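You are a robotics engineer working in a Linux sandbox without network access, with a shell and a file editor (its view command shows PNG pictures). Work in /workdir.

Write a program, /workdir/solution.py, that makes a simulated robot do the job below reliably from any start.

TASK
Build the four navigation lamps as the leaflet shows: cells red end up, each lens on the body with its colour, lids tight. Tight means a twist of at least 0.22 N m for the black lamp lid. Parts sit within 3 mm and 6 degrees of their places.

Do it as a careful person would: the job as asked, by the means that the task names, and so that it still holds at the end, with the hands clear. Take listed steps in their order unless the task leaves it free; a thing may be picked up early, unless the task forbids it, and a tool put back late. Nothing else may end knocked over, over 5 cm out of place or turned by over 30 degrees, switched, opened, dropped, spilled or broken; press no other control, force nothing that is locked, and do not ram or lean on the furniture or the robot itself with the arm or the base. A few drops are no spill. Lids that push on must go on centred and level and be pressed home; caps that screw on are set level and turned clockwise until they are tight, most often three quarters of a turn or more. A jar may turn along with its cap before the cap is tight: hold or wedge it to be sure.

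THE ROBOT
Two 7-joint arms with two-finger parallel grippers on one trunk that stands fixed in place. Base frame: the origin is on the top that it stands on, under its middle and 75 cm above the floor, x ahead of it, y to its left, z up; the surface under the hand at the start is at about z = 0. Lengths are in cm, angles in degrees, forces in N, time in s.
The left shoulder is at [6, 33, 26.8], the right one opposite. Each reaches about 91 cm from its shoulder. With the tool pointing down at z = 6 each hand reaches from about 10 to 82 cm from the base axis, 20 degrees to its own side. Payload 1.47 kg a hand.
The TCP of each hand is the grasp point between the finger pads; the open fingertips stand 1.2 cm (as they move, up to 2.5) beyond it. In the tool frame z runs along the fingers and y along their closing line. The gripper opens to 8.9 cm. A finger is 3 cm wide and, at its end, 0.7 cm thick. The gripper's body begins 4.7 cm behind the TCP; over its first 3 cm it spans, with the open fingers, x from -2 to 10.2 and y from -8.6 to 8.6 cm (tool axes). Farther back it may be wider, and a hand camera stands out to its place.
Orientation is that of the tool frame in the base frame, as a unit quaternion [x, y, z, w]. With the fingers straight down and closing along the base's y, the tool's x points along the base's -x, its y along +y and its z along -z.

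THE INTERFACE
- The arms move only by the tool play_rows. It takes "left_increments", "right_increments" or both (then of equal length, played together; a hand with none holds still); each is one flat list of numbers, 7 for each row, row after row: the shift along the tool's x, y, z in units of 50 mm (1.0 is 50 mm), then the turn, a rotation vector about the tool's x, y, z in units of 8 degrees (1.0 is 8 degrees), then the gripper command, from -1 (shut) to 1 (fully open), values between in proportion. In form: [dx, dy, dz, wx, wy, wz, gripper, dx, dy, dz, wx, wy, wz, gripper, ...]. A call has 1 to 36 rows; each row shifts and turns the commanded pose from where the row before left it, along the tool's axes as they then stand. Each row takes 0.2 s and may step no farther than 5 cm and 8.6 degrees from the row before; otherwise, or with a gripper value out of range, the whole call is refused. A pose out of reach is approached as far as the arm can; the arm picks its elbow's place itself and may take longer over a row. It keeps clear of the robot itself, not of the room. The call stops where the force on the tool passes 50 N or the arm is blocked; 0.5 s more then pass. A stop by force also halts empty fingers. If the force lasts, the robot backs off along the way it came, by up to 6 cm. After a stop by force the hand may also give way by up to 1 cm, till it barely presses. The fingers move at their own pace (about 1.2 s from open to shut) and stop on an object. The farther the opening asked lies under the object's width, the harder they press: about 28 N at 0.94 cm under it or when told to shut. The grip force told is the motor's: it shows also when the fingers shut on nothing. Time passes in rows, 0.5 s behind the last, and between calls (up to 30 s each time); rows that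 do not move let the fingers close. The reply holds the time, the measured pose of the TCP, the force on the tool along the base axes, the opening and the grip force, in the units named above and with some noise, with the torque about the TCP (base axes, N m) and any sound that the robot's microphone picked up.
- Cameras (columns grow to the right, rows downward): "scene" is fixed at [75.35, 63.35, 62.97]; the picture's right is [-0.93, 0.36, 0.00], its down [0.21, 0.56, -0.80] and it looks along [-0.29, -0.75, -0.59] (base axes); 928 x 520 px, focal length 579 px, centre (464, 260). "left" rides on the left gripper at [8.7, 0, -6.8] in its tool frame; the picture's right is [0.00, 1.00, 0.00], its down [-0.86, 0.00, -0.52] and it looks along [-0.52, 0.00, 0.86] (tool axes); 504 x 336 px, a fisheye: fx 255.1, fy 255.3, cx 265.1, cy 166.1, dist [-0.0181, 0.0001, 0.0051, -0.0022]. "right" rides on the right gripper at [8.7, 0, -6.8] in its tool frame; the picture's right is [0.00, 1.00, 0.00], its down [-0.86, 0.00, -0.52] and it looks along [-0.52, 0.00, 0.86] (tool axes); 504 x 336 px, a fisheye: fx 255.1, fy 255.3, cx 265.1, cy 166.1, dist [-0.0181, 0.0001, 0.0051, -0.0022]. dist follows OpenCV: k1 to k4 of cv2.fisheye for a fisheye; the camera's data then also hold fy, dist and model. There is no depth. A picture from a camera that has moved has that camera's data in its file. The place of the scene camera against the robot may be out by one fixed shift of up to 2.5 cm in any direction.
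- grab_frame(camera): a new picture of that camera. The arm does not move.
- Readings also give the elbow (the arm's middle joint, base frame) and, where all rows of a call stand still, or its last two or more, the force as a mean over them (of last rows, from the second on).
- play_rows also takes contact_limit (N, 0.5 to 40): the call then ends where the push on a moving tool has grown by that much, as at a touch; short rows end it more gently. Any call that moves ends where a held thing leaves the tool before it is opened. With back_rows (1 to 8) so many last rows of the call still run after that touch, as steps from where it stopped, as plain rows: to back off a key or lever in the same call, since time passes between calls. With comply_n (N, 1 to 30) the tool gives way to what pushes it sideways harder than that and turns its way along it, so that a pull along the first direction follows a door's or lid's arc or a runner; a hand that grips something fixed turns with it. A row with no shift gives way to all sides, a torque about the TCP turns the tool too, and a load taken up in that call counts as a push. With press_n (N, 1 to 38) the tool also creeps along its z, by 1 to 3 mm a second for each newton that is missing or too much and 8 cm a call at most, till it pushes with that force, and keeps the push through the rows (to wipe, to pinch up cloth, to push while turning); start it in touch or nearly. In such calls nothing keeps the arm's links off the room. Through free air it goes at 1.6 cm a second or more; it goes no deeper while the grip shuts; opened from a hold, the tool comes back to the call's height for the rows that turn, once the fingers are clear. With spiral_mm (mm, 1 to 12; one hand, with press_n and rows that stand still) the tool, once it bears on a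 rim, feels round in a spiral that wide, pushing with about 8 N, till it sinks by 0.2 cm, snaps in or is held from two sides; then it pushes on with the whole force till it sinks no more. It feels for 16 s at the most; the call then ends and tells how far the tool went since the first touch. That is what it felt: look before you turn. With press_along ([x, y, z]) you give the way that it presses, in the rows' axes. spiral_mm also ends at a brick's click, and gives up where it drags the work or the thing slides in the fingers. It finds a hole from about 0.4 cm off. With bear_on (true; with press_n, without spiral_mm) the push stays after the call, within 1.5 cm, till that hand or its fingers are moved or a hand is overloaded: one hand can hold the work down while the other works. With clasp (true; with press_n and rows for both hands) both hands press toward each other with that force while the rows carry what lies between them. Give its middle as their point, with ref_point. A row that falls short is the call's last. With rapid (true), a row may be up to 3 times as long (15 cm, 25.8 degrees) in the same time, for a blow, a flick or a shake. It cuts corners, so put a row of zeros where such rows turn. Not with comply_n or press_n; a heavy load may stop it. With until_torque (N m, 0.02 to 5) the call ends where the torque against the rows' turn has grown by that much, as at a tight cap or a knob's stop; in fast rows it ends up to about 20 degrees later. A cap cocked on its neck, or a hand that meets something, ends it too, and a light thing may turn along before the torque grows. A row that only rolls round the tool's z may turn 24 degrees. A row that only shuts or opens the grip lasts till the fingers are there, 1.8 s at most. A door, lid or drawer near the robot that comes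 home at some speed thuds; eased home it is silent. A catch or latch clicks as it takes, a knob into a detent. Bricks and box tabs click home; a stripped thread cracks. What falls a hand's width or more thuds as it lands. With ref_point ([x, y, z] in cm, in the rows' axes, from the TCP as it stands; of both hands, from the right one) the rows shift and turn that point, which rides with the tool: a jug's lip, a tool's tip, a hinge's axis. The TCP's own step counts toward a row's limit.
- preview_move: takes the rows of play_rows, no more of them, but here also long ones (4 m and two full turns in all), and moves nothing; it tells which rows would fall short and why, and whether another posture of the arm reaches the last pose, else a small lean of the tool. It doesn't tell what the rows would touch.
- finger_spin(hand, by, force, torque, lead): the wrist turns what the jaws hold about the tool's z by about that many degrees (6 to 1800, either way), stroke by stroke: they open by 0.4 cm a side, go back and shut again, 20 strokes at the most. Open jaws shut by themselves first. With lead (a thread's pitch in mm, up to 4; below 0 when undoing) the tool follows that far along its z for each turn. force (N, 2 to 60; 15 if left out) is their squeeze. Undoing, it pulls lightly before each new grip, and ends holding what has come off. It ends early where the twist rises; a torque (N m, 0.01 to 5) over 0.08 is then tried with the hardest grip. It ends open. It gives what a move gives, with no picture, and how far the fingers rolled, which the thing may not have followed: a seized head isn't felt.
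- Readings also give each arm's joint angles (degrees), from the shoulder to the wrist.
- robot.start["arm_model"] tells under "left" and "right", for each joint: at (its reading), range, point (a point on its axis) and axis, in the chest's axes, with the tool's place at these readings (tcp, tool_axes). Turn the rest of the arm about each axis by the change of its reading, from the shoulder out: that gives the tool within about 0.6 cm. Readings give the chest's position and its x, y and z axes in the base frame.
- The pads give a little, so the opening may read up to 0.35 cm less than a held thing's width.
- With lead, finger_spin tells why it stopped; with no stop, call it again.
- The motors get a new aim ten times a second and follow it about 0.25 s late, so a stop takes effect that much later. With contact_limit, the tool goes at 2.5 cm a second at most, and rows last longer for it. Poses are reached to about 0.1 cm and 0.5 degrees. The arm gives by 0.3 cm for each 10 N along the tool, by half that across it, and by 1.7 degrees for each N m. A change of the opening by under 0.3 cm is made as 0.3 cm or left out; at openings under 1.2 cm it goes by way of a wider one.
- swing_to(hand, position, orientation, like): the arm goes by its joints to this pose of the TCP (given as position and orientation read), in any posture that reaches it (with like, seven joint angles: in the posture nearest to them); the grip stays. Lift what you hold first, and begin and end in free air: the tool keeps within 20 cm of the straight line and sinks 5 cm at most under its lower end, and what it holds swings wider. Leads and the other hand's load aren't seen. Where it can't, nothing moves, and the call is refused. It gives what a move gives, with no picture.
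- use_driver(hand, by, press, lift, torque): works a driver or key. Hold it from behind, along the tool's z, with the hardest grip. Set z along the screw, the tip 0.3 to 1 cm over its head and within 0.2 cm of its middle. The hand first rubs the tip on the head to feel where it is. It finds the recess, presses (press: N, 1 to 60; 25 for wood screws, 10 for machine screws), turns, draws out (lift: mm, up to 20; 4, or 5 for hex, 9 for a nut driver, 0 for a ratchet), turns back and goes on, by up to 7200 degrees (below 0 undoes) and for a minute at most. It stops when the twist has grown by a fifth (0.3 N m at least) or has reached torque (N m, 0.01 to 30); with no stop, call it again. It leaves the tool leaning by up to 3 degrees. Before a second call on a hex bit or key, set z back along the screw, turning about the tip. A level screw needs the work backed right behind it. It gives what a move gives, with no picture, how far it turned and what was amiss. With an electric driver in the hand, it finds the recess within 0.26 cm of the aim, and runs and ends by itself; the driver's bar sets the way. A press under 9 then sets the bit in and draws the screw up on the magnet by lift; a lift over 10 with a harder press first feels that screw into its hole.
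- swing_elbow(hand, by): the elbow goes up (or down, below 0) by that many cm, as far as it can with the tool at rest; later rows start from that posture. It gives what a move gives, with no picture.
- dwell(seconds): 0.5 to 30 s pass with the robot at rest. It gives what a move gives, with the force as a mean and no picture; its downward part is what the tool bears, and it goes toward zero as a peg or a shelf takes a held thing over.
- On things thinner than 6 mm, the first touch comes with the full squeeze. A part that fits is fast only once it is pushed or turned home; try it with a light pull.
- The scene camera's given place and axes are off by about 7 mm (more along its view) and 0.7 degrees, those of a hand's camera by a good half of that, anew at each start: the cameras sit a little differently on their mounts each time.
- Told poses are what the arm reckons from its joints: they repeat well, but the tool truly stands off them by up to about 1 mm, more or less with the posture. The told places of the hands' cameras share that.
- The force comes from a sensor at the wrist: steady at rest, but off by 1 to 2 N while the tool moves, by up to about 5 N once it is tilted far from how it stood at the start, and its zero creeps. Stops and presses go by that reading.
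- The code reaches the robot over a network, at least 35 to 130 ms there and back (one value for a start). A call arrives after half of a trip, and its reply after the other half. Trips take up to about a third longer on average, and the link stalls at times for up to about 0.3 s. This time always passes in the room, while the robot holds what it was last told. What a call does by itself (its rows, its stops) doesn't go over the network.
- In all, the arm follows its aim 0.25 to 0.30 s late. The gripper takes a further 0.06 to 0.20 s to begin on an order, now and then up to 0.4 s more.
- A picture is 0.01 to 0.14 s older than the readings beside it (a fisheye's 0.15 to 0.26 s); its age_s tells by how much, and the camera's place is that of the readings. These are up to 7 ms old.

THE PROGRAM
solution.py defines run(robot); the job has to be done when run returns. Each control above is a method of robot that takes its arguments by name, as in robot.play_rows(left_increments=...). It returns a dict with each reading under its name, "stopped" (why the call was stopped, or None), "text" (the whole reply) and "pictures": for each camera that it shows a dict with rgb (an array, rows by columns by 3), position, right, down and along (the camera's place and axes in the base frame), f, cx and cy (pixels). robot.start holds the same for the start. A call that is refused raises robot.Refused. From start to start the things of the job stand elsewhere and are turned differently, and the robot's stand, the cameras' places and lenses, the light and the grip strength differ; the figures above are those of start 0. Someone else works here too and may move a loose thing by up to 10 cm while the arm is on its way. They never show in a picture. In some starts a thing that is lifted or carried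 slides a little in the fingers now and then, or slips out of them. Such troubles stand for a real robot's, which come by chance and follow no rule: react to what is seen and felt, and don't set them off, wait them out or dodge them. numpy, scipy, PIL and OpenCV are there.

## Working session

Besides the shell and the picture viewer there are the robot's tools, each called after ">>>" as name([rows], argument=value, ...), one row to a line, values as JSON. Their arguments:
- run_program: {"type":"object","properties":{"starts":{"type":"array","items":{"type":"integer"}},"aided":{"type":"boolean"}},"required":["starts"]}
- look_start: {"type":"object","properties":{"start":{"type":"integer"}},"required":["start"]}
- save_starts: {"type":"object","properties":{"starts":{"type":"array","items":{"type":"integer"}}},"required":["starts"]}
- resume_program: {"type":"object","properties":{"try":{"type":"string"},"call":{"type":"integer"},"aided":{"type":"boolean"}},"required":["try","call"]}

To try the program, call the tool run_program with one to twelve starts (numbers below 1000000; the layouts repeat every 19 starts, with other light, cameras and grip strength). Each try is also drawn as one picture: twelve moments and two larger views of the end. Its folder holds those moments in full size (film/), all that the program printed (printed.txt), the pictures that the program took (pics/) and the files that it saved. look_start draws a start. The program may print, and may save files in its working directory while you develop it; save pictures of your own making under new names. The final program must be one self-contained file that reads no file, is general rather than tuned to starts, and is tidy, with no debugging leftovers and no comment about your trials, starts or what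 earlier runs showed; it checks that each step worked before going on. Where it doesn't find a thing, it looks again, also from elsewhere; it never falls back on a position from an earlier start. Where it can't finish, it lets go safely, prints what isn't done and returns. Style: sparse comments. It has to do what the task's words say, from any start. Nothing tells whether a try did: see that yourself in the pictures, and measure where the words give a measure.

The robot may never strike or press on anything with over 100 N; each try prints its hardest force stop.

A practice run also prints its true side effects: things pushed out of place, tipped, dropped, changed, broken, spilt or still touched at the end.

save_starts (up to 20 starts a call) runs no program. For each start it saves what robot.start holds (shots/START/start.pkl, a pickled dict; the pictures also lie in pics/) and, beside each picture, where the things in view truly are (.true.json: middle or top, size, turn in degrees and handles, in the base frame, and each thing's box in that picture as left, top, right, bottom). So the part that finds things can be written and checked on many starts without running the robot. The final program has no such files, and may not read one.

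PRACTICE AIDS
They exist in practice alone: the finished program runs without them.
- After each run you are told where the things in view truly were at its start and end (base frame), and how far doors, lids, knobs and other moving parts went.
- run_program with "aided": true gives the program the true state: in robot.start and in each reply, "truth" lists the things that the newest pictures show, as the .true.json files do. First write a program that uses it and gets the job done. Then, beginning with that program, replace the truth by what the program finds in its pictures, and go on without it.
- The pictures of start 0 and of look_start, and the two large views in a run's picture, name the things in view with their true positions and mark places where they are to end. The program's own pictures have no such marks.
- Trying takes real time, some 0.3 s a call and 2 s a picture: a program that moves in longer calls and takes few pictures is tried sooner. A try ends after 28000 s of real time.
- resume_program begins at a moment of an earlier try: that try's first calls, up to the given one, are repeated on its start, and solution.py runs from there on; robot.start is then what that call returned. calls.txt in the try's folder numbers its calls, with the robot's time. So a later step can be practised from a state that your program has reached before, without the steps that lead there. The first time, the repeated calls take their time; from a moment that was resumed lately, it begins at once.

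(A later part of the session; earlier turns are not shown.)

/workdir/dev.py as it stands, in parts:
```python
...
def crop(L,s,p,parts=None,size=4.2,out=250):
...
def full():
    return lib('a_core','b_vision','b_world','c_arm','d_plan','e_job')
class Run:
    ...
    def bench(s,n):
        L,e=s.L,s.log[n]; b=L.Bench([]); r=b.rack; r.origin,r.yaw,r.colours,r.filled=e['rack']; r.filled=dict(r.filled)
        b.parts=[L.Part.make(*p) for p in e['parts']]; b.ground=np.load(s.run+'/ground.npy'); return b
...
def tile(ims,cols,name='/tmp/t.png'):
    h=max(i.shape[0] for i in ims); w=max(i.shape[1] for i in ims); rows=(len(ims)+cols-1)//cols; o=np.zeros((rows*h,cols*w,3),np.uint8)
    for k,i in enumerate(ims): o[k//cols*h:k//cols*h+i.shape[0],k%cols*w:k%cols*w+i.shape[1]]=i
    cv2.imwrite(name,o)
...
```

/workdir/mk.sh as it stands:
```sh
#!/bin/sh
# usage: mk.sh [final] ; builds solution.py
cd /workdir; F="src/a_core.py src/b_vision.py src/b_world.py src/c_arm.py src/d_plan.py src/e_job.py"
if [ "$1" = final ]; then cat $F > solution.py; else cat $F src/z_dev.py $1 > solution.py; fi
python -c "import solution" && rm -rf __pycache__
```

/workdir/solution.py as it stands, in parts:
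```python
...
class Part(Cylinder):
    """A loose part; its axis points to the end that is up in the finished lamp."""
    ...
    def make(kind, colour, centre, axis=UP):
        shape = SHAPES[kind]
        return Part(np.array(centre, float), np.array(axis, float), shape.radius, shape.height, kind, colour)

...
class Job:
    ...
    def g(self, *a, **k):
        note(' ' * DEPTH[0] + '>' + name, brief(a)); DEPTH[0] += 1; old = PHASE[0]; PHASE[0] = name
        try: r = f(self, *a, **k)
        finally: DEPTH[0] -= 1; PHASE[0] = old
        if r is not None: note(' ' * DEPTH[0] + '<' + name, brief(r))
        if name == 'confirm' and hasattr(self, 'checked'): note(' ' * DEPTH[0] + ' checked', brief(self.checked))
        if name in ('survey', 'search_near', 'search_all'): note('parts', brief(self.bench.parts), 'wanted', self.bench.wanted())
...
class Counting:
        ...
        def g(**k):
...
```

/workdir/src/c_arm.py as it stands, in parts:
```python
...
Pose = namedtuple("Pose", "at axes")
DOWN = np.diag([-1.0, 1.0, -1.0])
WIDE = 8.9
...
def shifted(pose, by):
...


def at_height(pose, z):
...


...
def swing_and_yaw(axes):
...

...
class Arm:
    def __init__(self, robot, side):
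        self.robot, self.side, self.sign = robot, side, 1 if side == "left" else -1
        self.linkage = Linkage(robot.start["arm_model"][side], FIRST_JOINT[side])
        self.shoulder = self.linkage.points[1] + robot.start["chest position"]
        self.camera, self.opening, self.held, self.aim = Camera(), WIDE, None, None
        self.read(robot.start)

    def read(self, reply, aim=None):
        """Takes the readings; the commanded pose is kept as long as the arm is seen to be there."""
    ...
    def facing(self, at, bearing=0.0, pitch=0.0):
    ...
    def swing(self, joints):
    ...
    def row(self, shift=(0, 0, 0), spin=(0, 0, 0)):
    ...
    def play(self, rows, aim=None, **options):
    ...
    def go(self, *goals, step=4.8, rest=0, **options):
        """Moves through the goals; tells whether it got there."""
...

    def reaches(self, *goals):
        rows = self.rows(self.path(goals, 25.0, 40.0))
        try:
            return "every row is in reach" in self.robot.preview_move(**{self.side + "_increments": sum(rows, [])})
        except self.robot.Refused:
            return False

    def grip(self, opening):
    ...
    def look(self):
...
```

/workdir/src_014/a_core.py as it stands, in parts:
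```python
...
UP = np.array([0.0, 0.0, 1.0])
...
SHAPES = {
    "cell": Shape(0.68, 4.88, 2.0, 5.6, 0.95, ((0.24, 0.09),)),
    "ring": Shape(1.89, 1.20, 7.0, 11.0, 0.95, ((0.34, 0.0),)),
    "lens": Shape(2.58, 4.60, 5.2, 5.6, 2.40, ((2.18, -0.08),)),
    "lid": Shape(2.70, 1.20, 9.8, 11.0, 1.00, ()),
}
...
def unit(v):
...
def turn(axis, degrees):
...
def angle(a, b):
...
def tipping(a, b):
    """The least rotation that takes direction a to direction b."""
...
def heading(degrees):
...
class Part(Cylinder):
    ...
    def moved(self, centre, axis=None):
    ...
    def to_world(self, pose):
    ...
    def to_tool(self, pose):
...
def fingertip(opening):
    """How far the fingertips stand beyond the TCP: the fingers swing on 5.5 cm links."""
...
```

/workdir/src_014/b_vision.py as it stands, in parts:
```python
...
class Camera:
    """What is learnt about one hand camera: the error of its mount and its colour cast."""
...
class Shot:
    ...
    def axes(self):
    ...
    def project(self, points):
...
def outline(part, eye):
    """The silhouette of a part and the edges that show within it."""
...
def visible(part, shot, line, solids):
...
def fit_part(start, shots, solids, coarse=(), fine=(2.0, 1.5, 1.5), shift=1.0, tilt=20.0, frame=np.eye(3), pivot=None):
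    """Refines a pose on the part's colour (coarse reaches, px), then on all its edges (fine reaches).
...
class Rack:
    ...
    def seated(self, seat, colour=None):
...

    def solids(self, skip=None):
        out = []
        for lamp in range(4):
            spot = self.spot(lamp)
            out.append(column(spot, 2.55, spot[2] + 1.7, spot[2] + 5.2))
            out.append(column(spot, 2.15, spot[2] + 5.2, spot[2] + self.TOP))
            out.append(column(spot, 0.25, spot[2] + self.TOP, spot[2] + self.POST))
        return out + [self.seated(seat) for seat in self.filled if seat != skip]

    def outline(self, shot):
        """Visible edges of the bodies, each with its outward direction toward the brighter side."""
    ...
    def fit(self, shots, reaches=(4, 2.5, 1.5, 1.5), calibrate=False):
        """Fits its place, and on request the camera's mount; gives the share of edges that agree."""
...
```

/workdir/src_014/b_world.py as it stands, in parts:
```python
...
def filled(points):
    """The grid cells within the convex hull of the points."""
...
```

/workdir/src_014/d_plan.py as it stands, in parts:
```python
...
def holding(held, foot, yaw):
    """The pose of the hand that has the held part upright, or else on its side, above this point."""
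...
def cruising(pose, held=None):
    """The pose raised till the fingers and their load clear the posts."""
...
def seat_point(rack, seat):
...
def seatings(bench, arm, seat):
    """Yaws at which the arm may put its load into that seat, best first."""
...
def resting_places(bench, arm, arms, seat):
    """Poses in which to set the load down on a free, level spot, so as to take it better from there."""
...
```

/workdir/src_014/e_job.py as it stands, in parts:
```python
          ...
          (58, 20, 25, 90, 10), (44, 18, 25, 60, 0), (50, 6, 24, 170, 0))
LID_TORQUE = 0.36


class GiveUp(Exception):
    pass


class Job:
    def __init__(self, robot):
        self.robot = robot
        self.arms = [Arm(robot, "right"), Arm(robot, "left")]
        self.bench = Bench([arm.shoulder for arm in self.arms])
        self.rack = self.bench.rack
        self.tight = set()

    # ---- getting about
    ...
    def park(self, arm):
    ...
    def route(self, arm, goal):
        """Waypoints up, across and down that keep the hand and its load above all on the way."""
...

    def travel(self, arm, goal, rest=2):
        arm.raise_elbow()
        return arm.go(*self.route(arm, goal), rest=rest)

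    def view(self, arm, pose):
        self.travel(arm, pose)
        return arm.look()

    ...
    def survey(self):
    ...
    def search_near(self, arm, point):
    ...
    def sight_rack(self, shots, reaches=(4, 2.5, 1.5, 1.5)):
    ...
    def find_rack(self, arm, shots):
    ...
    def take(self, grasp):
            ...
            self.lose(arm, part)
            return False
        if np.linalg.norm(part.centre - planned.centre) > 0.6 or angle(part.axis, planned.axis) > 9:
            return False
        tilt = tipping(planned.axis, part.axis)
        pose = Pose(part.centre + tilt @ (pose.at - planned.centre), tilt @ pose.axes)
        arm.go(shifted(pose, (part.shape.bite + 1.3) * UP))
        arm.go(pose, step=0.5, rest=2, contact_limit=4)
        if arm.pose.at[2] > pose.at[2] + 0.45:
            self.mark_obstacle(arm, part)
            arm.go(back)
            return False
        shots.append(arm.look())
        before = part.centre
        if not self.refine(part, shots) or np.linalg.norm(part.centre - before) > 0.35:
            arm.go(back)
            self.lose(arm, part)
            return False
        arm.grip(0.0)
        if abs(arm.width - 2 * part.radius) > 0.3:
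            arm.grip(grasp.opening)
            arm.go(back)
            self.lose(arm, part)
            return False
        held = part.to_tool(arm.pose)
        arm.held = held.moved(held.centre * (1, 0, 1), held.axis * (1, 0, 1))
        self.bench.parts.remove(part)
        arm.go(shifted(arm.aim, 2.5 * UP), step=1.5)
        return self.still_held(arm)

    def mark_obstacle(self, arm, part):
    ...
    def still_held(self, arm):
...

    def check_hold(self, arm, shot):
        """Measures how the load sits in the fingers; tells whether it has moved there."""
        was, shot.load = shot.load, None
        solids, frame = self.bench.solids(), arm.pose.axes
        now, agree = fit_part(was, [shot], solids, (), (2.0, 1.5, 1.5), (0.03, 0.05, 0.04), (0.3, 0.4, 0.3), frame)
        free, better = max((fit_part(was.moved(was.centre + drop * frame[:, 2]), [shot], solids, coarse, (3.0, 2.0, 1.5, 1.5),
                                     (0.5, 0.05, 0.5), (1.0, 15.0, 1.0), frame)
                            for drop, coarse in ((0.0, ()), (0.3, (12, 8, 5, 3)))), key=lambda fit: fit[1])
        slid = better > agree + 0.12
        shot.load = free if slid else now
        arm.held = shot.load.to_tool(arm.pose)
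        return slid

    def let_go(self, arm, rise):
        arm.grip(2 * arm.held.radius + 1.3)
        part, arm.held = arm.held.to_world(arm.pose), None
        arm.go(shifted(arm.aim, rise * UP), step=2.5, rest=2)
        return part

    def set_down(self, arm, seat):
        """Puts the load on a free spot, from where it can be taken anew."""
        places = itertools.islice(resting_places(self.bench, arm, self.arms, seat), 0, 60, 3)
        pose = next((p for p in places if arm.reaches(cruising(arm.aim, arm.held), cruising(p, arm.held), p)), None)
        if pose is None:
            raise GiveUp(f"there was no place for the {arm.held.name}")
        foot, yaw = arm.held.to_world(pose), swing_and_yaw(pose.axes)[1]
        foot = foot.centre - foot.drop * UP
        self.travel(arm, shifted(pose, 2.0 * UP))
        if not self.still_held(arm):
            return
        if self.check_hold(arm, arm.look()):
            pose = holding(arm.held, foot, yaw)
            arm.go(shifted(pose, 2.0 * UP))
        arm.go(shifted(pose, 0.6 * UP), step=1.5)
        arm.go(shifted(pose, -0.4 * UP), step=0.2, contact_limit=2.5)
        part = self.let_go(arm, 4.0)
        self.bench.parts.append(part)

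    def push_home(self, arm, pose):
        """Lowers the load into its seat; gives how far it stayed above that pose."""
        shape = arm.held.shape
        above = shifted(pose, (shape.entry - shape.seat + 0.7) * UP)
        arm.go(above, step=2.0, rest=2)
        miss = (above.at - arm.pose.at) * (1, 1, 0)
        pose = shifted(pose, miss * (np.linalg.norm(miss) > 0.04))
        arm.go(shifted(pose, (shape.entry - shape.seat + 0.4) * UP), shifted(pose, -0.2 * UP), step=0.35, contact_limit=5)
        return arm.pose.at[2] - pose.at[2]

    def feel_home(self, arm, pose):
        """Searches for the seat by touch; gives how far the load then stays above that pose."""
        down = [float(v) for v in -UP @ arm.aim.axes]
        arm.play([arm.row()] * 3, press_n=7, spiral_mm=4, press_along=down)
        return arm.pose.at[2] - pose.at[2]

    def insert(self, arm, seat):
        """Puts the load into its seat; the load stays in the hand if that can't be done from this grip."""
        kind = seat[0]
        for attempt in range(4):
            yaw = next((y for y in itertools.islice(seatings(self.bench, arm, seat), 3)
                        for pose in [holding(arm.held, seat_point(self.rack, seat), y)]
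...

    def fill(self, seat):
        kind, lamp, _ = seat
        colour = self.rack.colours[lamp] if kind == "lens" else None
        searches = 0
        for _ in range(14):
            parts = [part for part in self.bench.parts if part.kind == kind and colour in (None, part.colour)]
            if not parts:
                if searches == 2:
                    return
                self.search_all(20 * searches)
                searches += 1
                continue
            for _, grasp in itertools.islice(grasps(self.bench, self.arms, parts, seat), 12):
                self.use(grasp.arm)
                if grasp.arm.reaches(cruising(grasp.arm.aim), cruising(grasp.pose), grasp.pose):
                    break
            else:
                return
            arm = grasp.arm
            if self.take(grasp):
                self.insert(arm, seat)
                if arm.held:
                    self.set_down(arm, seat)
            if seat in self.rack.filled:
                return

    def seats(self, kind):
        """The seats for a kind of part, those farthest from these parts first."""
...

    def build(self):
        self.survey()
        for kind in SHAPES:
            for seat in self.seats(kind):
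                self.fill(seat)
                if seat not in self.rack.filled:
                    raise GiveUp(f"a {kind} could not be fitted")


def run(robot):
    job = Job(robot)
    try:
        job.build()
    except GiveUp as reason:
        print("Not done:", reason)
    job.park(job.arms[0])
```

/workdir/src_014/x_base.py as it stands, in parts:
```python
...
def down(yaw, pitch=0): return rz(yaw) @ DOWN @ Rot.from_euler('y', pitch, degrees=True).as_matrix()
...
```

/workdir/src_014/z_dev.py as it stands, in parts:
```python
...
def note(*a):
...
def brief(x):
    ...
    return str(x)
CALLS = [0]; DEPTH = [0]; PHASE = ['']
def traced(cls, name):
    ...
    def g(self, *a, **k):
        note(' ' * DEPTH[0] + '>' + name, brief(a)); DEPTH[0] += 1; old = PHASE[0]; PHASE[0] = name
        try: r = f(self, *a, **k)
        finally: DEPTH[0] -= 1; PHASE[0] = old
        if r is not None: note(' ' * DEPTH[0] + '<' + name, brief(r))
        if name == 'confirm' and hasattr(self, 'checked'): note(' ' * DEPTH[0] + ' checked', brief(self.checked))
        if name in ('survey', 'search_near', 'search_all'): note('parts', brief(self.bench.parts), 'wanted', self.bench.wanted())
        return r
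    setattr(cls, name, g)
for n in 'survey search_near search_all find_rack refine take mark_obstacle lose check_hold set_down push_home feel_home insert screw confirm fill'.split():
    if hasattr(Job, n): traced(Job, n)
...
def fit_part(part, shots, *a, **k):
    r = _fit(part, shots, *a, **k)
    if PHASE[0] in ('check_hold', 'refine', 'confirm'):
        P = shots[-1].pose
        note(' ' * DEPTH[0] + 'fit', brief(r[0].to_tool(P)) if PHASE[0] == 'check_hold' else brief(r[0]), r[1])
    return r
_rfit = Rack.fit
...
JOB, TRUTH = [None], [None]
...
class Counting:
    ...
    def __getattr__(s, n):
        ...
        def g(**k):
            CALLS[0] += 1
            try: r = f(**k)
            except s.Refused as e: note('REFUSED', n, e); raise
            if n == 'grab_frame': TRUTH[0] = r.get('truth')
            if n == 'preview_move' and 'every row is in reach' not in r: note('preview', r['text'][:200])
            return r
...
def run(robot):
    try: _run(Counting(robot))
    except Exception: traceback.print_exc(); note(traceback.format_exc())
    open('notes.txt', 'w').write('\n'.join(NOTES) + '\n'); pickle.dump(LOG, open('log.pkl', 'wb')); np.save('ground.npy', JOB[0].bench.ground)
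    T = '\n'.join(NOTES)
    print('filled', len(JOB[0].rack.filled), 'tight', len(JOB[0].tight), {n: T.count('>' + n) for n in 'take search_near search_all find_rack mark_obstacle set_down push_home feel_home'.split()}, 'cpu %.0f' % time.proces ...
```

```bash
cd /workdir && python - <<'E'
p='src/e_job.py'; s=open(p).read()
def sub(a,b,new):
    global s
    i=s.index(a); j=s.index(b,i) if b else len(s); s=s[:i]+new+s[j:]
s=s.replace('''LID_TORQUE = 0.36
''','''LID_TORQUE = 0.36
# How far above its seat a part may be let go: cells and rings slide the rest, lids are screwed down.
LET_GO_ABOVE = {"cell": 1.6, "ring": 1.6, "lens": 0.22, "lid": 0.8}
# Offsets along the tool's x and y at which a part that bears on a rim is tried again.
NUDGES = ([0 * UP] * 2 + [0.14 * heading(way) for way in (0, 180, 60, 240, 120, 300)]
          + [0.28 * heading(way) for way in (0, 180, 45, 225, 135, 315, 90, 270)])
''')
s=s.replace("        self.tight = set()\n","")
sub('    def travel','    def view','''    def travel(self, arm, goal, rest=2, then=()):
        postures = arm.postures(self.route(arm, goal) + list(then))
        if postures:
            arm.go(at_height(arm.aim, max(arm.aim.at[2], cruising(at_height(arm.aim, 0), arm.held).at[2] + 1.5)))
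            for joints in postures:
                arm.swing(joints)
        arm.go(*self.route(arm, goal), rest=rest)

''')
s=s.replace('''        if arm.pose.at[2] > pose.at[2] + 0.45:
''','''        bumps = sum(np.linalg.norm((bump.centre - part.centre)[:2]) < 5 for bump in self.bench.bumps)
        if arm.stopped and arm.pose.at[2] > pose.at[2] + min(0.15 + 0.05 * bumps, 0.45):
''')
s=s.replace('''        self.bench.parts.remove(part)
        arm.go(shifted(arm.aim, 2.5 * UP), step=1.5)
''','''        self.bench.parts.remove(part)
        arm.taken_at = arm.pose
        arm.go(shifted(arm.aim, 2.5 * UP), step=1.5)
''')
sub('    def check_hold','    def let_go','''    def check_hold(self, arm, shot):
        """Measures how the load sits in the fingers; tells whether it has slid or swung there."""
        was, shot.load = shot.load, None
        solids, closing = self.bench.solids(), unit(arm.pose.axes[:, 1] * (1, 1, 0))
        frame = np.column_stack([np.cross(closing, UP), closing, UP])
        pinch = arm.pose.at + (fingertip(arm.width) - was.shape.bite / 2) * arm.pose.axes[:, 2]

        def best(drops, swings, shift, tilt):
            spins = [turn(closing, swing) for swing in swings]
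            guesses = [was.moved(pinch + spin @ (was.centre - pinch) - drop * UP, spin @ was.axis)
                       for spin in spins for drop in drops]
            return max((fit_part(guess, [shot], solids, (), (3.0, 2.0, 1.5, 1.5), shift, tilt, frame, pinch)
                        for guess in guesses), key=lambda fit: fit[1])

        drops = np.arange(0, was.shape.bite, 0.22)
        now, agree = still = best([0], [0], (0.02, 0.06, 0.03), (0.6, 0.3, 0.01))
        for enough, margin, *freedom in ((0.85, 0.1, drops, [0], (0.02, 0.06, 0.3), (0.6, 2.0, 0.01)),
                                         (0.6, 0.2, drops[::2], (0, -12, 12, -25, 25), (0.4, 0.06, 0.3), (1.0, 10.0, 1.0))):
            if agree < enough:
                now, agree = max((now, agree + margin), best(*freedom), key=lambda fit: fit[1])
                agree -= margin * (now is still[0])
        shot.load, arm.held = now, now.to_tool(arm.pose)
        return np.linalg.norm(now.foot - was.foot) > 0.2 or angle(now.axis, was.axis) > 2.5

''')
sub('    def set_down','    def fill','''    def set_down(self, arm, seat):
        """Puts the load on a free spot, or else back where it was, from where it can be taken anew."""
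        places = itertools.islice(resting_places(self.bench, arm, self.arms, seat), 0, 60, 3)
        pose = next((p for p in places if arm.reaches(cruising(arm.aim, arm.held), cruising(p, arm.held), p)), arm.taken_at)
        foot, yaw = arm.held.to_world(pose), swing_and_yaw(pose.axes)[1]
        foot = foot.centre - foot.drop * UP
        self.travel(arm, shifted(pose, 2.5 * UP))
        if not self.still_held(arm):
            return
        if self.check_hold(arm, arm.look()):
            pose = holding(arm.held, foot, yaw)
            arm.go(shifted(pose, 2.0 * UP))
        arm.go(shifted(pose, -0.5 * UP), step=0.25, contact_limit=2.5)
        if self.still_held(arm):
            self.bench.parts.append(self.let_go(arm))

    def line_up(self, arm, seat):
        """Brings the load over its seat and measures both; gives the hand's yaw, or None if this grip won't do."""
        for attempt in range(5):
            for yaw in itertools.islice(seatings(self.bench, arm, seat), 3):
                pose = holding(arm.held, seat_point(self.rack, seat), yaw)
                if arm.reaches(cruising(arm.aim, arm.held), cruising(pose, arm.held), pose):
                    break
            else:
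                return None
            strokes = [arm.facing(pose.at, -150)] if seat[0] == "lid" else []
            self.travel(arm, cruising(pose, arm.held), then=[pose] + strokes)
            if not self.still_held(arm):
                return None
            shot, spot = arm.look(), seat_point(self.rack, seat)
            slid = self.check_hold(arm, shot)
            if not self.sight_rack([shot]):
                self.find_rack(arm, [shot])
            elif np.linalg.norm(seat_point(self.rack, seat) - spot) < 1.0 and (not slid or attempt > 1):
                return self.rack.yaw + 180 * round((yaw - self.rack.yaw) / 180) if seat[0] == "cell" else yaw
        return None

    def push_home(self, arm, pose):
        """Lowers the load gently to that pose, or till it touches."""
        above = shifted(pose, (arm.held.shape.entry - arm.held.shape.seat + 0.5) * UP)
        if arm.pose.at[2] < above.at[2]:
            arm.go(at_height(arm.aim, above.at[2]), step=1.0)
        arm.go(at_height(above, arm.aim.at[2]), above, step=0.5, rest=2, contact_limit=5)
        if not arm.stopped:
            miss = (above.at - arm.pose.at) * (1, 1, 0)
            miss *= np.linalg.norm(miss) > 0.04
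            arm.go(shifted(above, miss - 0.2 * UP), shifted(pose, miss - 0.2 * UP), step=0.35, contact_limit=5)

    def work_in(self, arm, seat, yaw):
        """Gets the load into its seat, trying next to the aim while it bears on a rim; tells whether it went in."""
        def is_in():
            return arm.held.to_world(arm.pose).foot[2] < seat_point(self.rack, seat)[2] + LET_GO_ABOVE[seat[0]]

        for nudge in NUDGES:
            pose = holding(arm.held, seat_point(self.rack, seat), yaw)
            self.push_home(arm, shifted(pose, turn(UP, yaw) @ nudge))
            if not self.still_held(arm):
                return False
            if not is_in():
                shot = arm.look()
                self.check_hold(arm, shot)
                self.sight_rack([shot])
            if is_in():
                return True
        arm.go(cruising(arm.aim, arm.held), step=2.0)
        return False

    def screw(self, arm, seat):
        """Turns the lid down in long strokes, then tightens it; tells whether it came tight on its thread."""
        free, turned = 2 * arm.held.radius + 1.0, 0.0
        for stroke in range(3):
            start = arm.bearing(arm.pose)
            arm.play([arm.row(spin=(0, 0, 24))] * int((start + 150) / 24), press_n=2.5, until_torque=0.3)
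            turned += start - arm.bearing(arm.pose)
            last = arm.stopped or stroke == 2
            arm.grip(free)
            rise = arm.held.height / 2 + arm.held.centre[2] + max(0.3 - turned / 3600, 0)
            arm.go(Pose(seat_point(self.rack, seat) + rise * UP, tipping(arm.aim.axes[:, 2], -UP) @ arm.aim.axes))
            arm.roll((70 if last else 140) - arm.bearing(arm.pose))
            if last:
                break
            arm.grip(0.0)
        for _ in range(2):
            arm.read(self.robot.finger_spin(hand=arm.side, by=max(1400 - turned, 400), force=30, torque=LID_TORQUE, lead=1.0))
            turned += arm.reply["fingers rolled"]
            tight = "torque asked" in (arm.stopped or "")
            if tight:
                break
        if tight and turned > 540:
            return True
        arm.read(self.robot.finger_spin(hand=arm.side, by=-min(turned, 1200) - 200, force=30, lead=-1.0))
        return False

    def confirm(self, arm, seat, part):
        """Checks in pictures that the part sits in its seat; otherwise it counts as loose again."""
        shots, shape = [arm.look()], part.shape
        for bearing in (60, -60, None):
            self.sight_rack(shots)
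            want, solids = self.rack.seated(seat, part.colour), self.rack.around(seat)
            fits = [fit_part(want.moved(want.centre + rise * UP), shots, solids, fine=(3.0, 2.0, 1.5), shift=0.3, tilt=3.0)
                    for rise in np.arange(0, shape.entry - shape.seat + 0.5, 0.4)]
            got, agree = max(fits, key=lambda fit: fit[1] - 0.1 * (fit is not fits[0]))
            seen = agree > (0.4 if part.kind == "cell" else 0.6)
            if seen and np.linalg.norm(got.centre - want.centre) < 0.3 and angle(got.axis, UP) < 4:
                self.rack.filled[seat] = part.colour
                return
            if bearing:
                shots.append(self.view(arm, arm.facing(cruising(Pose(want.centre, DOWN)).at, bearing)))
        if seen:
            self.bench.parts.append(got)
        else:
            self.search_near(arm, want.centre)

    def insert(self, arm, seat):
        """Puts the load into its seat; it stays in the hand if that can't be done from this grip."""
        yaw = self.line_up(arm, seat)
        if yaw is None or not self.work_in(arm, seat, yaw):
            return
        if seat[0] == "lid" and not self.screw(arm, seat):
            self.bench.parts.append(self.let_go(arm))
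        else:
            self.confirm(arm, seat, self.let_go(arm))

''')
s=s.replace('''    def let_go(self, arm, rise):''','''    def let_go(self, arm):''').replace("arm.go(shifted(arm.aim, rise * UP), step=2.5, rest=2)","arm.go(shifted(arm.aim, 4.0 * UP), step=2.5, rest=2)")
s=s.replace('''            if not parts:
                if searches''','''            parts = [part for part in parts if np.linalg.norm((part.centre - self.rack.spot(*seat[1:]))[:2]) < 0.8] or parts
            if not parts:
                if searches''')
sub('    def build',None,'''    def build(self):
        self.survey()
        for kind in SHAPES:
            for seat in self.seats(kind):
                self.fill(seat)
                if seat not in self.rack.filled:
                    raise GiveUp(f"a {kind} could not be fitted")

    def wind_up(self):
        arm = self.arms[0]
        if arm.held:
            self.set_down(arm, self.seats(arm.held.kind)[0])
        self.park(arm)

    def undone(self):
        missing = {kind: sum(seat not in self.rack.filled for seat in self.seats(kind)) for kind in SHAPES}
        return ", ".join(f"{count} x {kind}" for kind, count in missing.items() if count)


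def run(robot):
    job = Job(robot)
    for stage in (job.build, job.wind_up):
        try:
            stage()
        except (GiveUp, robot.Refused) as reason:
            print("Stopped:", reason)
    print(f"Not fitted: {job.undone()}" if job.undone() else "All four lamps are built.")
''')
open(p,'w').write(s)

p='src/c_arm.py'; s=open(p).read()
s=s.replace("self.camera, self.opening, self.held, self.aim = Camera(), WIDE, None, None","self.camera, self.opening, self.held, self.taken_at = Camera(), WIDE, None, None")
s=s.replace('''    def reaches(self''','''    def roll(self, by):
        """Turns the downward hand quickly, anticlockwise from above."""
        count = int(abs(by) / 23) + 1
        self.play([self.row(spin=(0, 0, -by / count))] * count, Pose(self.aim.at, turn(UP, by) @ self.aim.axes))

    def reaches(self''')
open(p,'w').write(s)

p='src/b_vision.py'; s=open(p).read()
s=s.replace('''    def solids(self, skip=None):
        out = []''','''    def solids(self):
        out = []''').replace('''        return out + [self.seated(seat) for seat in self.filled if seat != skip]
''','''        return out + [self.seated(seat) for seat in self.filled]

    def around(self, seat):
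        """The solids that may hide the part in that seat: not those that it covers."""
        spot = self.spot(seat[1])
        return [s for s in self.solids() if seat[0] == "cell" or s.radius < 0.5 or np.linalg.norm((s.centre - spot)[:2]) > 2]
''')
open(p,'w').write(s)

p='src/z_dev.py'; s=open(p).read()
s=s.replace("push_home feel_home insert screw confirm fill'","line_up work_in push_home insert screw confirm fill'")
s=s.replace("""'tight', len(JOB[0].tight), {n: T.count('>' + n) for n in 'take search_near search_all find_rack mark_obstacle set_down push_home feel_home'.split()}""","""{n: T.count('>' + n) for n in 'take search_near search_all find_rack mark_obstacle set_down push_home'.split()}, 'slid', T.count('<check_hold True'), 'left', T.count('left the tool'), 'swings', T.count('SWING')""")
s=s.replace("            if n == 'grab_frame'","            if n == 'swing_to': note('SWING', np.array(k['like']))\n            if n == 'grab_frame'")
s=s.replace("""    if PHASE[0] in ('check_hold', 'refine', 'confirm'):
        P = shots[-1].pose
        note(' ' * DEPTH[0] + 'fit', brief(r[0].to_tool(P)) if PHASE[0] == 'check_hold' else brief(r[0]), r[1])
""","""    if PHASE[0] == 'refine': note(' ' * DEPTH[0] + 'fit', brief(r[0]), r[1])
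    if PHASE[0] in ('check_hold', 'confirm'): FITS.append(r)
""")
s=s.replace("CALLS = [0];","FITS = []; CALLS = [0];")
s=s.replace("""        if name == 'confirm' and hasattr(self, 'checked'): note(' ' * DEPTH[0] + ' checked', brief(self.checked))
""","""        if name in ('confirm', 'check_hold') and FITS:
            b = max(FITS, key=lambda f: f[1]); note(' ' * DEPTH[0] + ' fits', name, brief(FITS[0]), 'best', brief(b), 'n', len(FITS), 'held', brief(a[0].held), 'filled', len(self.rack.filled)); FITS.clear()
""")
open(p,'w').write(s)
E
grep -n "rack.solids(" src/*.py | grep -v "^src/x"; sed -n '/def check_hold/,/def let_go/p' src/e_job.py
```

```text
src/b_world.py:57:        return self.rack.solids() + [part for part in self.parts if part is not skip]
    def check_hold(self, arm, shot):
        """Measures how the load sits in the fingers; tells whether it has slid or swung there."""
        was, shot.load = shot.load, None
        solids, closing = self.bench.solids(), unit(arm.pose.axes[:, 1] * (1, 1, 0))
        frame = np.column_stack([np.cross(closing, UP), closing, UP])
        pinch = arm.pose.at + (fingertip(arm.width) - was.shape.bite / 2) * arm.pose.axes[:, 2]

        def best(drops, swings, shift, tilt):
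            spins = [turn(closing, swing) for swing in swings]
            guesses = [was.moved(pinch + spin @ (was.centre - pinch) - drop * UP, spin @ was.axis)
                       for spin in spins for drop in drops]
            return max((fit_part(guess, [shot], solids, (), (3.0, 2.0, 1.5, 1.5), shift, tilt, frame, pinch)
                        for guess in guesses), key=lambda fit: fit[1])

        drops = np.arange(0, was.shape.bite, 0.22)
        now, agree = still = best([0], [0], (0.02, 0.06, 0.03), (0.6, 0.3, 0.01))
        for enough, margin, *freedom in ((0.85, 0.1, drops, [0], (0.02, 0.06, 0.3), (0.6, 2.0, 0.01)),
                                         (0.6, 0.2, drops[::2], (0, -12, 12, -25, 25), (0.4, 0.06, 0.3), (1.0, 10.0, 1.0))):
            if agree < enough:
                now, agree = max((now, agree + margin), best(*freedom), key=lambda fit: fit[1])
                agree -= margin * (now is still[0])
        shot.load, arm.held = now, now.to_tool(arm.pose)
        return np.linalg.norm(now.foot - was.foot) > 0.2 or angle(now.axis, was.axis) > 2.5

    def let_go(self, arm):
```

```bash
cd /workdir && python - <<'E'
p='src/e_job.py'; s=open(p).read()
s=s.replace("now, agree = still = best(","now, agree = best(")
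s=s.replace('''            if agree < enough:
                now, agree = max((now, agree + margin), best(*freedom), key=lambda fit: fit[1])
                agree -= margin * (now is still[0])
''','''            other, better = best(*freedom) if agree < enough else (now, agree)
            if better > agree + margin:
                now, agree = other, better
''')
open(p,'w').write(s)
E
./mk.sh && python -m pyflakes solution.py 2>/dev/null | head; cat > conf_t.py <<'E'
import sys,time; from dev import *
L=full()
for run in sys.argv[1:]:
    R=Run(L,run); g=R.log
    for n in range(3,len(g)):
        if g[n]['tag']=='confirm':
            s=R.shot(n); b=R.bench(n); h=g[n-1]['held']
            if not h: continue
            p=L.Part.make(*h); w=p.to_world(s.pose); rack=b.rack; rack.fit([s])
            seats=[(p.kind,l,sd) for l in range(4) for sd in ((-1,1) if p.kind=='cell' else (0,))]
            seat=min(seats,key=lambda t:np.linalg.norm((rack.spot(*t[1:])-w.centre)[:2]))
            def f(seat,s):
                want=rack.seated(seat,p.colour); so=rack.around(seat); sh=p.shape
                fits=[L.fit_part(want.moved(want.centre+r*L.UP),[s],so,fine=(3.,2.,1.5),shift=.3,tilt=3.) for r in np.arange(0,sh.entry-sh.seat+.5,.4)]
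                got,a=max(fits,key=lambda x:x[1]-.1*(x is not fits[0]))
                return '%s %.1f a%.2f [%s]'%(np.round(got.centre-want.centre,2),L.angle(got.axis,L.UP),a,' '.join('%d'%(x[1]*10) for x in fits))
            # absent test: same seat kind in an earlier confirm shot
            k=max([m for m in range(n) if g[m]['tag']=='confirm'] or [n])
            print(run[-1],n,p.kind,f(seat,s),' ABS',f(seat,R.shot(k)))
E
python conf_t.py 014_start0 014_start2 | cut -c1-170
```

```text
0 26 cell [ 0.04  0.01 -0.01] 0.7 a0.57 [5 3 3 4 3 3 1 2 2 2 3]  ABS [ 0.04  0.01 -0.01] 0.7 a0.57 [5 3 3 4 3 3 1 2 2 2 3]
0 31 cell [ 0.24 -0.03  0.26] 0.7 a0.94 [8 9 3 3 4 3 3 3 2 3 2]  ABS [-0.04 -0.09  4.14] 0.7 a0.30 [0 0 2 2 0 1 0 2 1 2 2]
0 40 cell [-0.02 -0.    0.02] 0.6 a0.76 [7 7 3 4 4 3 1 3 2 3 3]  ABS [0.12 0.09 3.1 ] 0.8 a0.41 [0 2 2 3 2 2 2 4 4 3 2]
0 45 cell [ 0.17 -0.    0.09] 0.2 a0.71 [7 3 3 4 3 1 3 2 2 2 3]  ABS [-0.09 -0.01  1.28] 0.5 a0.28 [0 0 2 2 1 0 1 1 2 1 2]
0 50 cell [ 0.1  -0.03 -0.05] 0.3 a0.43 [4 2 4 4 2 2 2 2 2 3 2]  ABS [0.05 0.07 0.02] 0.6 a0.43 [4 0 0 2 2 1 3 0 5 5 0]
0 55 cell [ 0.06  0.03 -0.03] 0.3 a0.73 [7 5 2 2 4 2 0 0 1 2 2]  ABS [ 0.01 -0.04  1.19] 0.6 a0.21 [0 0 0 2 1 0 0 1 1 1 1]
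0 61 cell [ 0.12 -0.01  0.08] 0.6 a0.79 [7 2 4 3 3 3 2 3 2 2 3]  ABS [0.2  0.16 3.99] 3.4 a0.51 [2 2 2 3 2 2 4 4 4 3 5]
0 67 cell [ 0.07 -0.04 -0.02] 0.3 a0.73 [7 8 3 2 3 1 1 1 0 1 2]  ABS [0.28 0.02 0.23] 0.8 a0.53 [0 5 0 0 1 0 0 1 1 0 1]
0 77 ring [ 0.04  0.04 -0.03] 0.6 a0.77 [7 7 3 3 2 2 2 2 2 2 3 2]  ABS [ 0.05 -0.07 -0.04] 0.3 a0.00 [0 0 0 0 0 0 0 0 0 0 0 0]
0 82 ring [0.1  0.03 0.12] 0.6 a0.81 [8 8 4 4 3 2 1 1 2 2 2 2]  ABS [-0.03  0.02  0.04] 1.5 a0.38 [3 4 2 2 2 2 3 3 2 1 2 3]
0 95 ring [0.07 0.05 0.03] 0.3 a0.85 [8 5 4 4 2 1 1 2 1 2 1 2]  ABS [ 0.   -0.19  1.42] 0.4 a0.35 [2 3 3 2 3 2 2 3 3 3 0 0]
0 100 ring [ 0.09 -0.01  0.1 ] 0.6 a0.81 [8 8 3 4 3 2 2 1 2 2 1 0]  ABS [-0.04  0.16 -0.03] 0.2 a0.28 [2 3 2 2 2 2 2 2 1 2 1 1]
0 105 lens [ 0.08  0.07 -0.02] 0.4 a0.89 [8 3 3]  ABS [ 0.05  0.02 -0.16] 2.1 a0.35 [3 2 2]
0 110 lens [-0.02  0.03 -0.05] 0.2 a0.87 [8 5 3]  ABS [0.02 0.01 0.  ] 1.8 a0.24 [2 2 2]
0 115 lens [0.08 0.08 0.05] 0.4 a0.94 [9 3 4]  ABS [ 0.09 -0.13  0.02] 1.4 a0.32 [3 1 4]
0 120 lens [ 0.09  0.06 -0.01] 0.3 a0.81 [8 4 3]  ABS [-0.06  0.04 -0.17] 2.1 a0.24 [2 1 1]
0 126 lid [0.   0.   0.03] 0.1 a0.96 [9 9 2 4 4]  ABS [ 0.17 -0.01  0.02] 1.7 a0.64 [6 3 3 3 2]
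0 132 lid [ 0.01  0.01 -0.03] 0.4 a0.98 [9 9 3 3 3]  ABS [-0.1   0.01 -0.13] 0.8 a0.43 [4 3 4 2 2]
0 137 lid [ 0.04  0.03 -0.05] 0.6 a0.94 [9 9 2 3 5]  ABS [-0.22 -0.05 -0.32] 1.5 a0.56 [5 2 1 2 1]
0 143 lid [ 0.05  0.01 -0.05] 1.3 a0.94 [9 5 2 3 4]  ABS [0.1  0.06 0.03] 1.4 a0.43 [4 2 1 2 2]
2 26 cell [ 0.01  0.04 -0.02] 0.3 a0.54 [5 3 3 3 2 3 3 2 2 2 4]  ABS [ 0.01  0.04 -0.02] 0.3 a0.54 [5 3 3 3 2 3 3 2 2 2 4]
2 32 cell [-0.04  0.06  0.05] 0.4 a0.75 [7 8 3 3 3 1 4 3 2 3 3]  ABS [-0.07 -0.12  1.33] 0.6 a0.48 [0 3 2 4 4 3 2 3 3 2 3]
2 37 cell [ 0.02  0.05 -0.01] 0.4 a0.43 [4 3 4 4 2 3 2 2 3 3 3]  ABS [-0.02  0.26  3.94] 3.0 a0.41 [2 3 3 3 3 3 2 2 2 2 4]
2 42 cell [ 0.04  0.03 -0.01] 0.8 a0.56 [5 6 4 3 3 4 3 2 2 2 2]  ABS [-0.01  0.12  0.24] 0.5 a0.33 [0 3 2 2 2 1 2 2 2 2 2]
2 48 cell [ 0.01  0.06 -0.08] 0.2 a0.54 [5 3 2 3 2 2 2 2 2 2 3]  ABS [0. 0. 0.] 0.0 a0.00 [0 0 0 0 0 0 0 0 0 0 0]
2 54 cell [0.01 0.14 0.06] 0.2 a0.71 [7 4 3 3 2 3 2 2 3 4 3]  ABS [-0.09 -0.04  1.28] 0.2 a0.43 [0 3 2 4 2 2 3 2 2 2 2]
2 60 cell [-0.04  0.06 -0.08] 0.5 a0.46 [4 3 4 4 4 3 2 3 4 3 3]  ABS [ 0.01 -0.04  0.93] 0.2 a0.43 [2 3 4 3 3 3 4 2 3 2 4]
2 66 cell [0.02 0.2  0.29] 0.7 a0.82 [6 8 4 4 4 5 2 2 1 1 3]  ABS [-0.03  0.01  0.42] 0.1 a0.37 [0 3 2 2 2 2 1 2 1 2 1]
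2 71 ring [0.07 0.01 0.03] 1.2 a0.74 [7 7 3 4 2 2 2 2 2 2 3 2]  ABS [-0.03 -0.01 -0.02] 0.5 a0.36 [3 0 0 0 0 0 0 0 0 0 0 0]
2 76 ring [ 0.14 -0.    0.2 ] 0.5 a0.78 [7 7 3 3 3 2 2 2 3 3 3 2]  ABS [-0.12  0.11  1.5 ] 1.7 a0.41 [2 2 2 2 4 3 1 2 2 2 3 0]
2 81 ring [0.   0.07 0.01] 0.4 a0.85 [8 8 3 3 2 1 2 2 1 1 1 1]  ABS [0.03 0.07 4.37] 1.3 a0.39 [2 3 3 2 3 3 2 2 2 3 3 3]
2 87 ring [0.13 0.07 0.12] 0.5 a0.89 [8 5 3 4 2 2 2 2 2 2 2 3]  ABS [0. 0. 0.] 0.0 a0.00 [0 0 0 0 0 0 0 0 0 0 0 0]
2 92 lens [0.04 0.06 0.  ] 0.1 a0.88 [8 4 4]  ABS [-0.05 -0.07 -0.17] 1.1 a0.34 [3 2 3]
2 97 lens [ 0.03 -0.01 -0.  ] 0.3 a0.82 [8 5 4]  ABS [ 0.04 -0.09  0.12] 0.9 a0.25 [2 2 2]
2 102 lens [ 0.09 -0.01  0.03] 0.2 a0.80 [7 3 3]  ABS [ 0.06  0.03 -0.11] 1.2 a0.29 [2 2 1]
2 107 lens [ 0.   -0.05  0.07] 0.1 a0.88 [8 5 4]  ABS [-0.    0.01  0.02] 0.3 a0.42 [4 0 0]
2 113 lid [-0.03  0.01  0.02] 1.1 a0.94 [9 9 2 3 2]  ABS [0. 0. 0.] 0.0 a0.00 [0 0 0 0 0]
2 118 lid [0.03 0.06 0.03] 0.3 a0.96 [9 9 3 3 2]  ABS [-0.11  0.17 -0.12] 1.8 a0.43 [4 4 2 2 3]
2 123 lid [0.05 0.03 0.03] 0.4 a0.94 [9 9 3 4 4]  ABS [0. 0. 0.] 0.0 a0.00 [0 0 0 0 0]
2 128 lid [0.02 0.04 0.01] 0.4 a0.98 [9 9 2 3 4]  ABS [ 0.01  0.19 -0.11] 1.7 a0.46 [4 3 3 3 2]
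```

```bash
cd /workdir && cat > conf_v.py <<'E'
import sys,time; from dev import *
L=full(); ims=[]
for run,n in (('014_start0',26),('014_start0',50),('014_start0',31),('014_start2',37),('014_start2',60),('014_start2',66)):
    R=Run(L,run); g=R.log
    s=R.shot(n); b=R.bench(n); p=L.Part.make(*g[n-1]['held']); w=p.to_world(s.pose); rack=b.rack; rack.fit([s])
    seat=min([(p.kind,l,sd) for l in range(4) for sd in (-1,1)],key=lambda t:np.linalg.norm((rack.spot(*t[1:])-w.centre)[:2]))
    want=rack.seated(seat,p.colour); c=want.moved(want.top)
    im=crop(L,s,c,[],size=2.6,out=330); ims.append(im.copy())
    ln=L.outline(want,s.eye); ln=ln[:,L.visible(want,s,ln,rack.around(seat))]
    cc=s.project(c.centre); h=2.6*s.focal[0]/np.linalg.norm(c.centre-s.eye); k=330/(2*h)
    for u in s.project(ln[0]): cv2.circle(im,tuple(int(v) for v in (165+k*(u-cc))),2,(0,255,0),-1)
    ims.append(im)
tile(ims,4)
E
python conf_v.py
```

```text
(no output)
```

View /tmp/t.png

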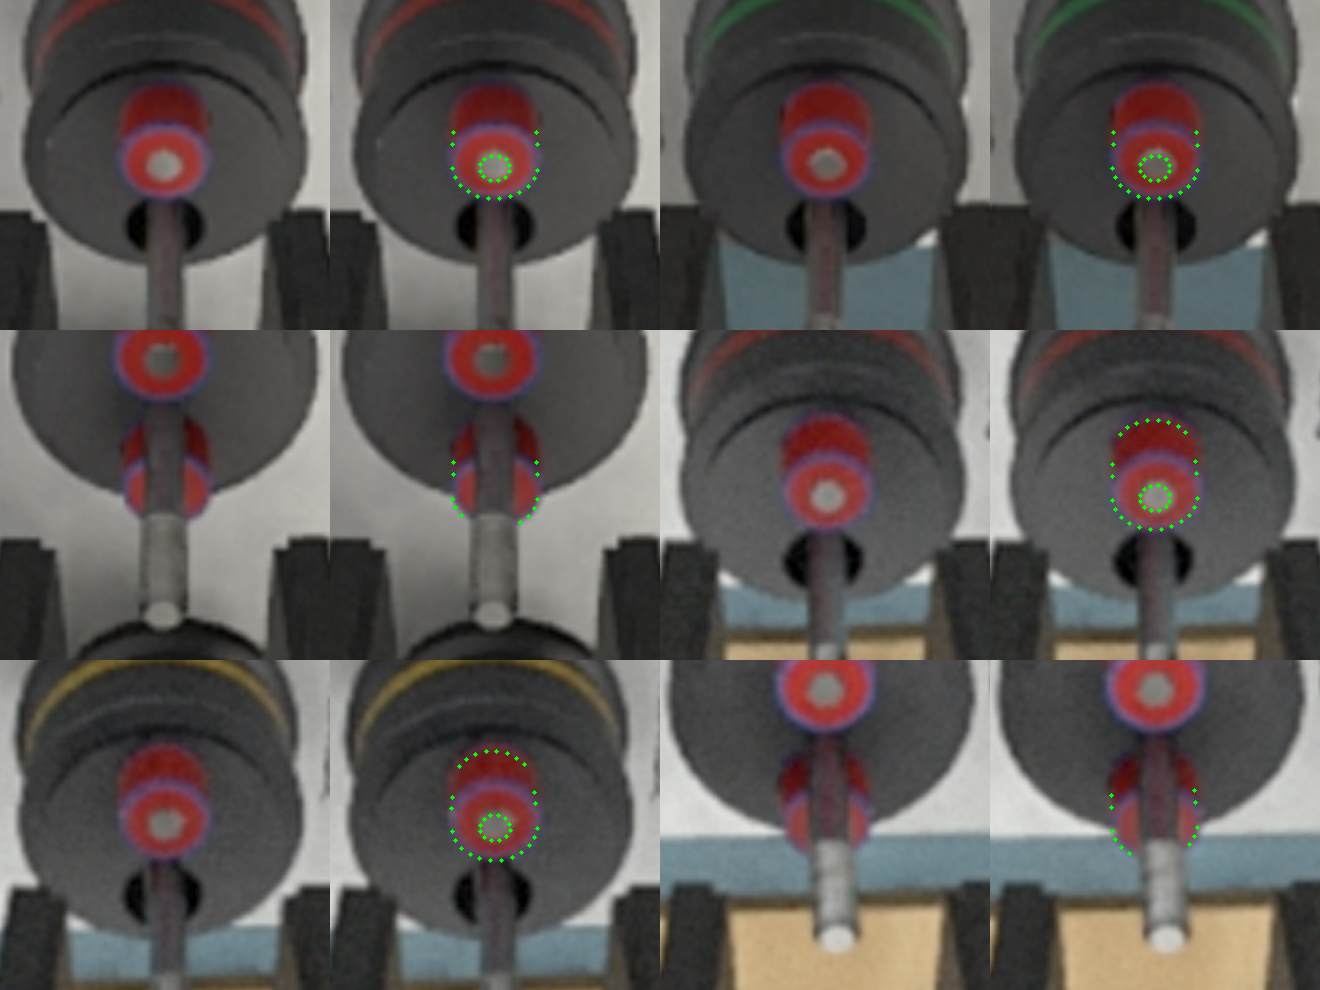

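```bash
cd /workdir && sed -i 's/fits=\[L.fit_part(want.moved(want.centre+r\*L.UP),\[s\],so,fine=(3.,2.,1.5),shift=.3,tilt=3.)/fits=[L.fit_part(want.moved(want.centre+r*L.UP),[s],so,*(((3.,2.,1.5),()) if p.kind=="cell" else ((),(3.,2.,1.5))),shift=(.05,.05,.2),tilt=2.)/' conf_t.py && python conf_t.py 014_start0 014_start2 | cut -c1-170 | grep -v "lens"
```

```text
0 26 cell [-0.01  0.    0.1 ] 0.5 a0.60 [6 5 1 1 0 1 0 0 0 0 0]  ABS [-0.01  0.    0.1 ] 0.5 a0.60 [6 5 1 1 0 1 0 0 0 0 0]
0 31 cell [ 0.   -0.01 -0.01] 0.5 a0.50 [5 0 0 0 0 0 1 0 0 0 0]  ABS [0. 0. 0.] 0.0 a0.00 [0 0 0 0 0 0 0 0 0 0 0]
0 40 cell [-0.01  0.    0.18] 0.7 a0.45 [4 4 0 2 1 0 1 0 0 0 0]  ABS [0. 0. 0.] 0.0 a0.00 [0 0 0 0 0 0 0 0 0 0 0]
0 45 cell [ 0.   -0.   -0.04] 0.2 a0.43 [4 0 0 0 0 0 0 0 0 0 0]  ABS [0. 0. 0.] 0.0 a0.00 [0 0 0 0 0 0 0 0 0 0 0]
0 50 cell [-0.   -0.    0.08] 0.4 a0.50 [5 5 0 0 1 0 0 1 0 0 0]  ABS [0. 0. 0.] 0.0 a0.00 [0 0 0 0 0 0 0 0 0 0 0]
0 55 cell [ 0.    0.01 -0.02] 0.5 a0.57 [5 0 0 0 0 0 0 0 0 0 0]  ABS [0. 0. 0.] 0.0 a0.00 [0 0 0 0 0 0 0 0 0 0 0]
0 61 cell [-0.01  0.    0.1 ] 0.4 a0.40 [4 3 0 1 0 0 0 0 0 0 0]  ABS [0. 0. 0.] 0.0 a0.00 [0 0 0 0 0 0 0 0 0 0 0]
0 67 cell [-0.   -0.    0.03] 0.3 a0.50 [5 4 0 0 0 0 0 0 0 0 0]  ABS [0. 0. 0.] 0.0 a0.00 [0 0 0 0 0 0 0 0 0 0 0]
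0 77 ring [ 0.01  0.03 -0.08] 0.6 a0.77 [7 8 3 3 1 2 2 2 2 2 2 2]  ABS [0.01 0.   0.04] 0.4 a0.46 [4 0 0 0 0 0 0 0 0 0 0 0]
0 82 ring [0.03 0.02 0.  ] 0.8 a0.77 [7 7 2 3 2 2 1 2 2 2 1 1]  ABS [-0.01  0.    0.04] 0.5 a0.33 [3 3 2 3 2 2 2 2 3 1 2 2]
0 95 ring [ 0.02  0.03 -0.03] 0.5 a0.88 [8 2 1 4 2 1 1 1 1 2 1 2]  ABS [ 0.   -0.01  0.72] 0.2 a0.39 [1 3 3 2 2 1 3 2 2 3 0 0]
0 100 ring [ 0.06 -0.    0.02] 0.3 a0.81 [8 8 3 3 3 2 2 1 1 2 1 1]  ABS [-0.04  0.03 -0.11] 0.6 a0.29 [2 3 3 2 2 1 1 2 2 2 1 1]
0 126 lid [0.   0.   0.03] 0.1 a0.96 [9 9 2 4 4]  ABS [ 0.04  0.01 -0.04] 1.7 a0.54 [5 4 3 3 4]
0 132 lid [ 0.01  0.01 -0.02] 0.2 a0.96 [9 9 2 3 2]  ABS [-0.06 -0.   -0.03] 1.0 a0.39 [3 4 2 2 2]
0 137 lid [ 0.02  0.03 -0.02] 0.2 a0.94 [9 9 2 3 4]  ABS [-0.01 -0.01 -0.1 ] 1.3 a0.43 [4 2 1 2 2]
0 143 lid [ 0.03  0.   -0.02] 0.8 a0.94 [9 9 2 3 4]  ABS [ 0.02 -0.    0.15] 0.6 a0.43 [4 1 1 2 1]
2 26 cell [ 0.01 -0.01  0.09] 0.7 a0.55 [5 5 2 1 0 0 0 0 0 0 0]  ABS [ 0.01 -0.01  0.09] 0.7 a0.55 [5 5 2 1 0 0 0 0 0 0 0]
2 32 cell [-0.02 -0.    0.02] 1.0 a0.57 [5 2 0 0 0 0 0 0 0 0 1]  ABS [0. 0. 0.] 0.0 a0.00 [0 0 0 0 0 0 0 0 0 0 0]
2 37 cell [ 0.01 -0.01  0.1 ] 0.6 a0.50 [5 5 1 1 2 1 0 0 0 0 0]  ABS [0. 0. 0.] 0.0 a0.00 [0 0 0 0 0 0 0 0 0 0 0]
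2 42 cell [0.01 0.   0.01] 0.9 a0.57 [5 0 0 0 0 0 0 0 0 0 0]  ABS [0. 0. 0.] 0.0 a0.00 [0 0 0 0 0 0 0 0 0 0 0]
2 48 cell [ 0.   -0.01  0.08] 0.3 a0.50 [5 4 2 1 1 0 1 0 0 0 0]  ABS [0. 0. 0.] 0.0 a0.00 [0 0 0 0 0 0 0 0 0 0 0]
2 54 cell [ 0.    0.01 -0.03] 0.3 a0.00 [0 0 0 0 0 0 0 0 0 0 0]  ABS [0. 0. 0.] 0.0 a0.00 [0 0 0 0 0 0 0 0 0 0 0]
2 60 cell [-0.   -0.    0.07] 0.3 a0.55 [5 5 1 0 0 1 0 0 0 0 0]  ABS [0. 0. 0.] 0.0 a0.00 [0 0 0 0 0 0 0 0 0 0 0]
2 66 cell [ 0.01  0.   -0.01] 0.6 a0.53 [5 2 0 0 0 0 0 0 0 0 0]  ABS [0. 0. 0.] 0.0 a0.00 [0 0 0 0 0 0 0 0 0 0 0]
2 71 ring [ 0.03 -0.01 -0.05] 0.8 a0.71 [7 7 2 4 2 2 2 3 2 2 2 2]  ABS [-0.   -0.   -0.03] 0.2 a0.38 [3 0 0 0 0 0 0 0 0 0 0 0]
2 76 ring [ 0.05 -0.02  0.07] 0.4 a0.76 [7 7 3 3 3 2 1 1 2 2 2 2]  ABS [ 0.   -0.   -0.08] 0.3 a0.31 [3 2 1 1 2 2 2 2 1 2 2 1]
2 81 ring [-0.02  0.05 -0.03] 0.2 a0.85 [8 8 3 3 2 1 1 1 1 1 1 1]  ABS [-0.01 -0.02  3.63] 0.5 a0.37 [2 3 2 2 2 3 3 3 2 3 2 3]
2 87 ring [0.03 0.04 0.01] 0.7 a0.86 [8 5 2 4 1 1 2 2 1 2 2 2]  ABS [0. 0. 0.] 0.0 a0.00 [0 0 0 0 0 0 0 0 0 0 0 0]
2 113 lid [-0.01  0.01  0.04] 0.7 a0.96 [9 9 2 3 3]  ABS [0. 0. 0.] 0.0 a0.00 [0 0 0 0 0]
2 118 lid [0.02 0.04 0.07] 0.4 a0.96 [9 9 2 2 3]  ABS [0.02 0.02 0.07] 0.5 a0.43 [4 3 2 2 3]
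2 123 lid [0.03 0.02 0.05] 0.3 a0.96 [9 9 3 4 4]  ABS [0. 0. 0.] 0.0 a0.00 [0 0 0 0 0]
2 128 lid [0.01 0.03 0.03] 0.2 a0.98 [9 9 2 2 3]  ABS [ 0.    0.   -0.03] 1.0 a0.37 [3 3 3 2 2]
```

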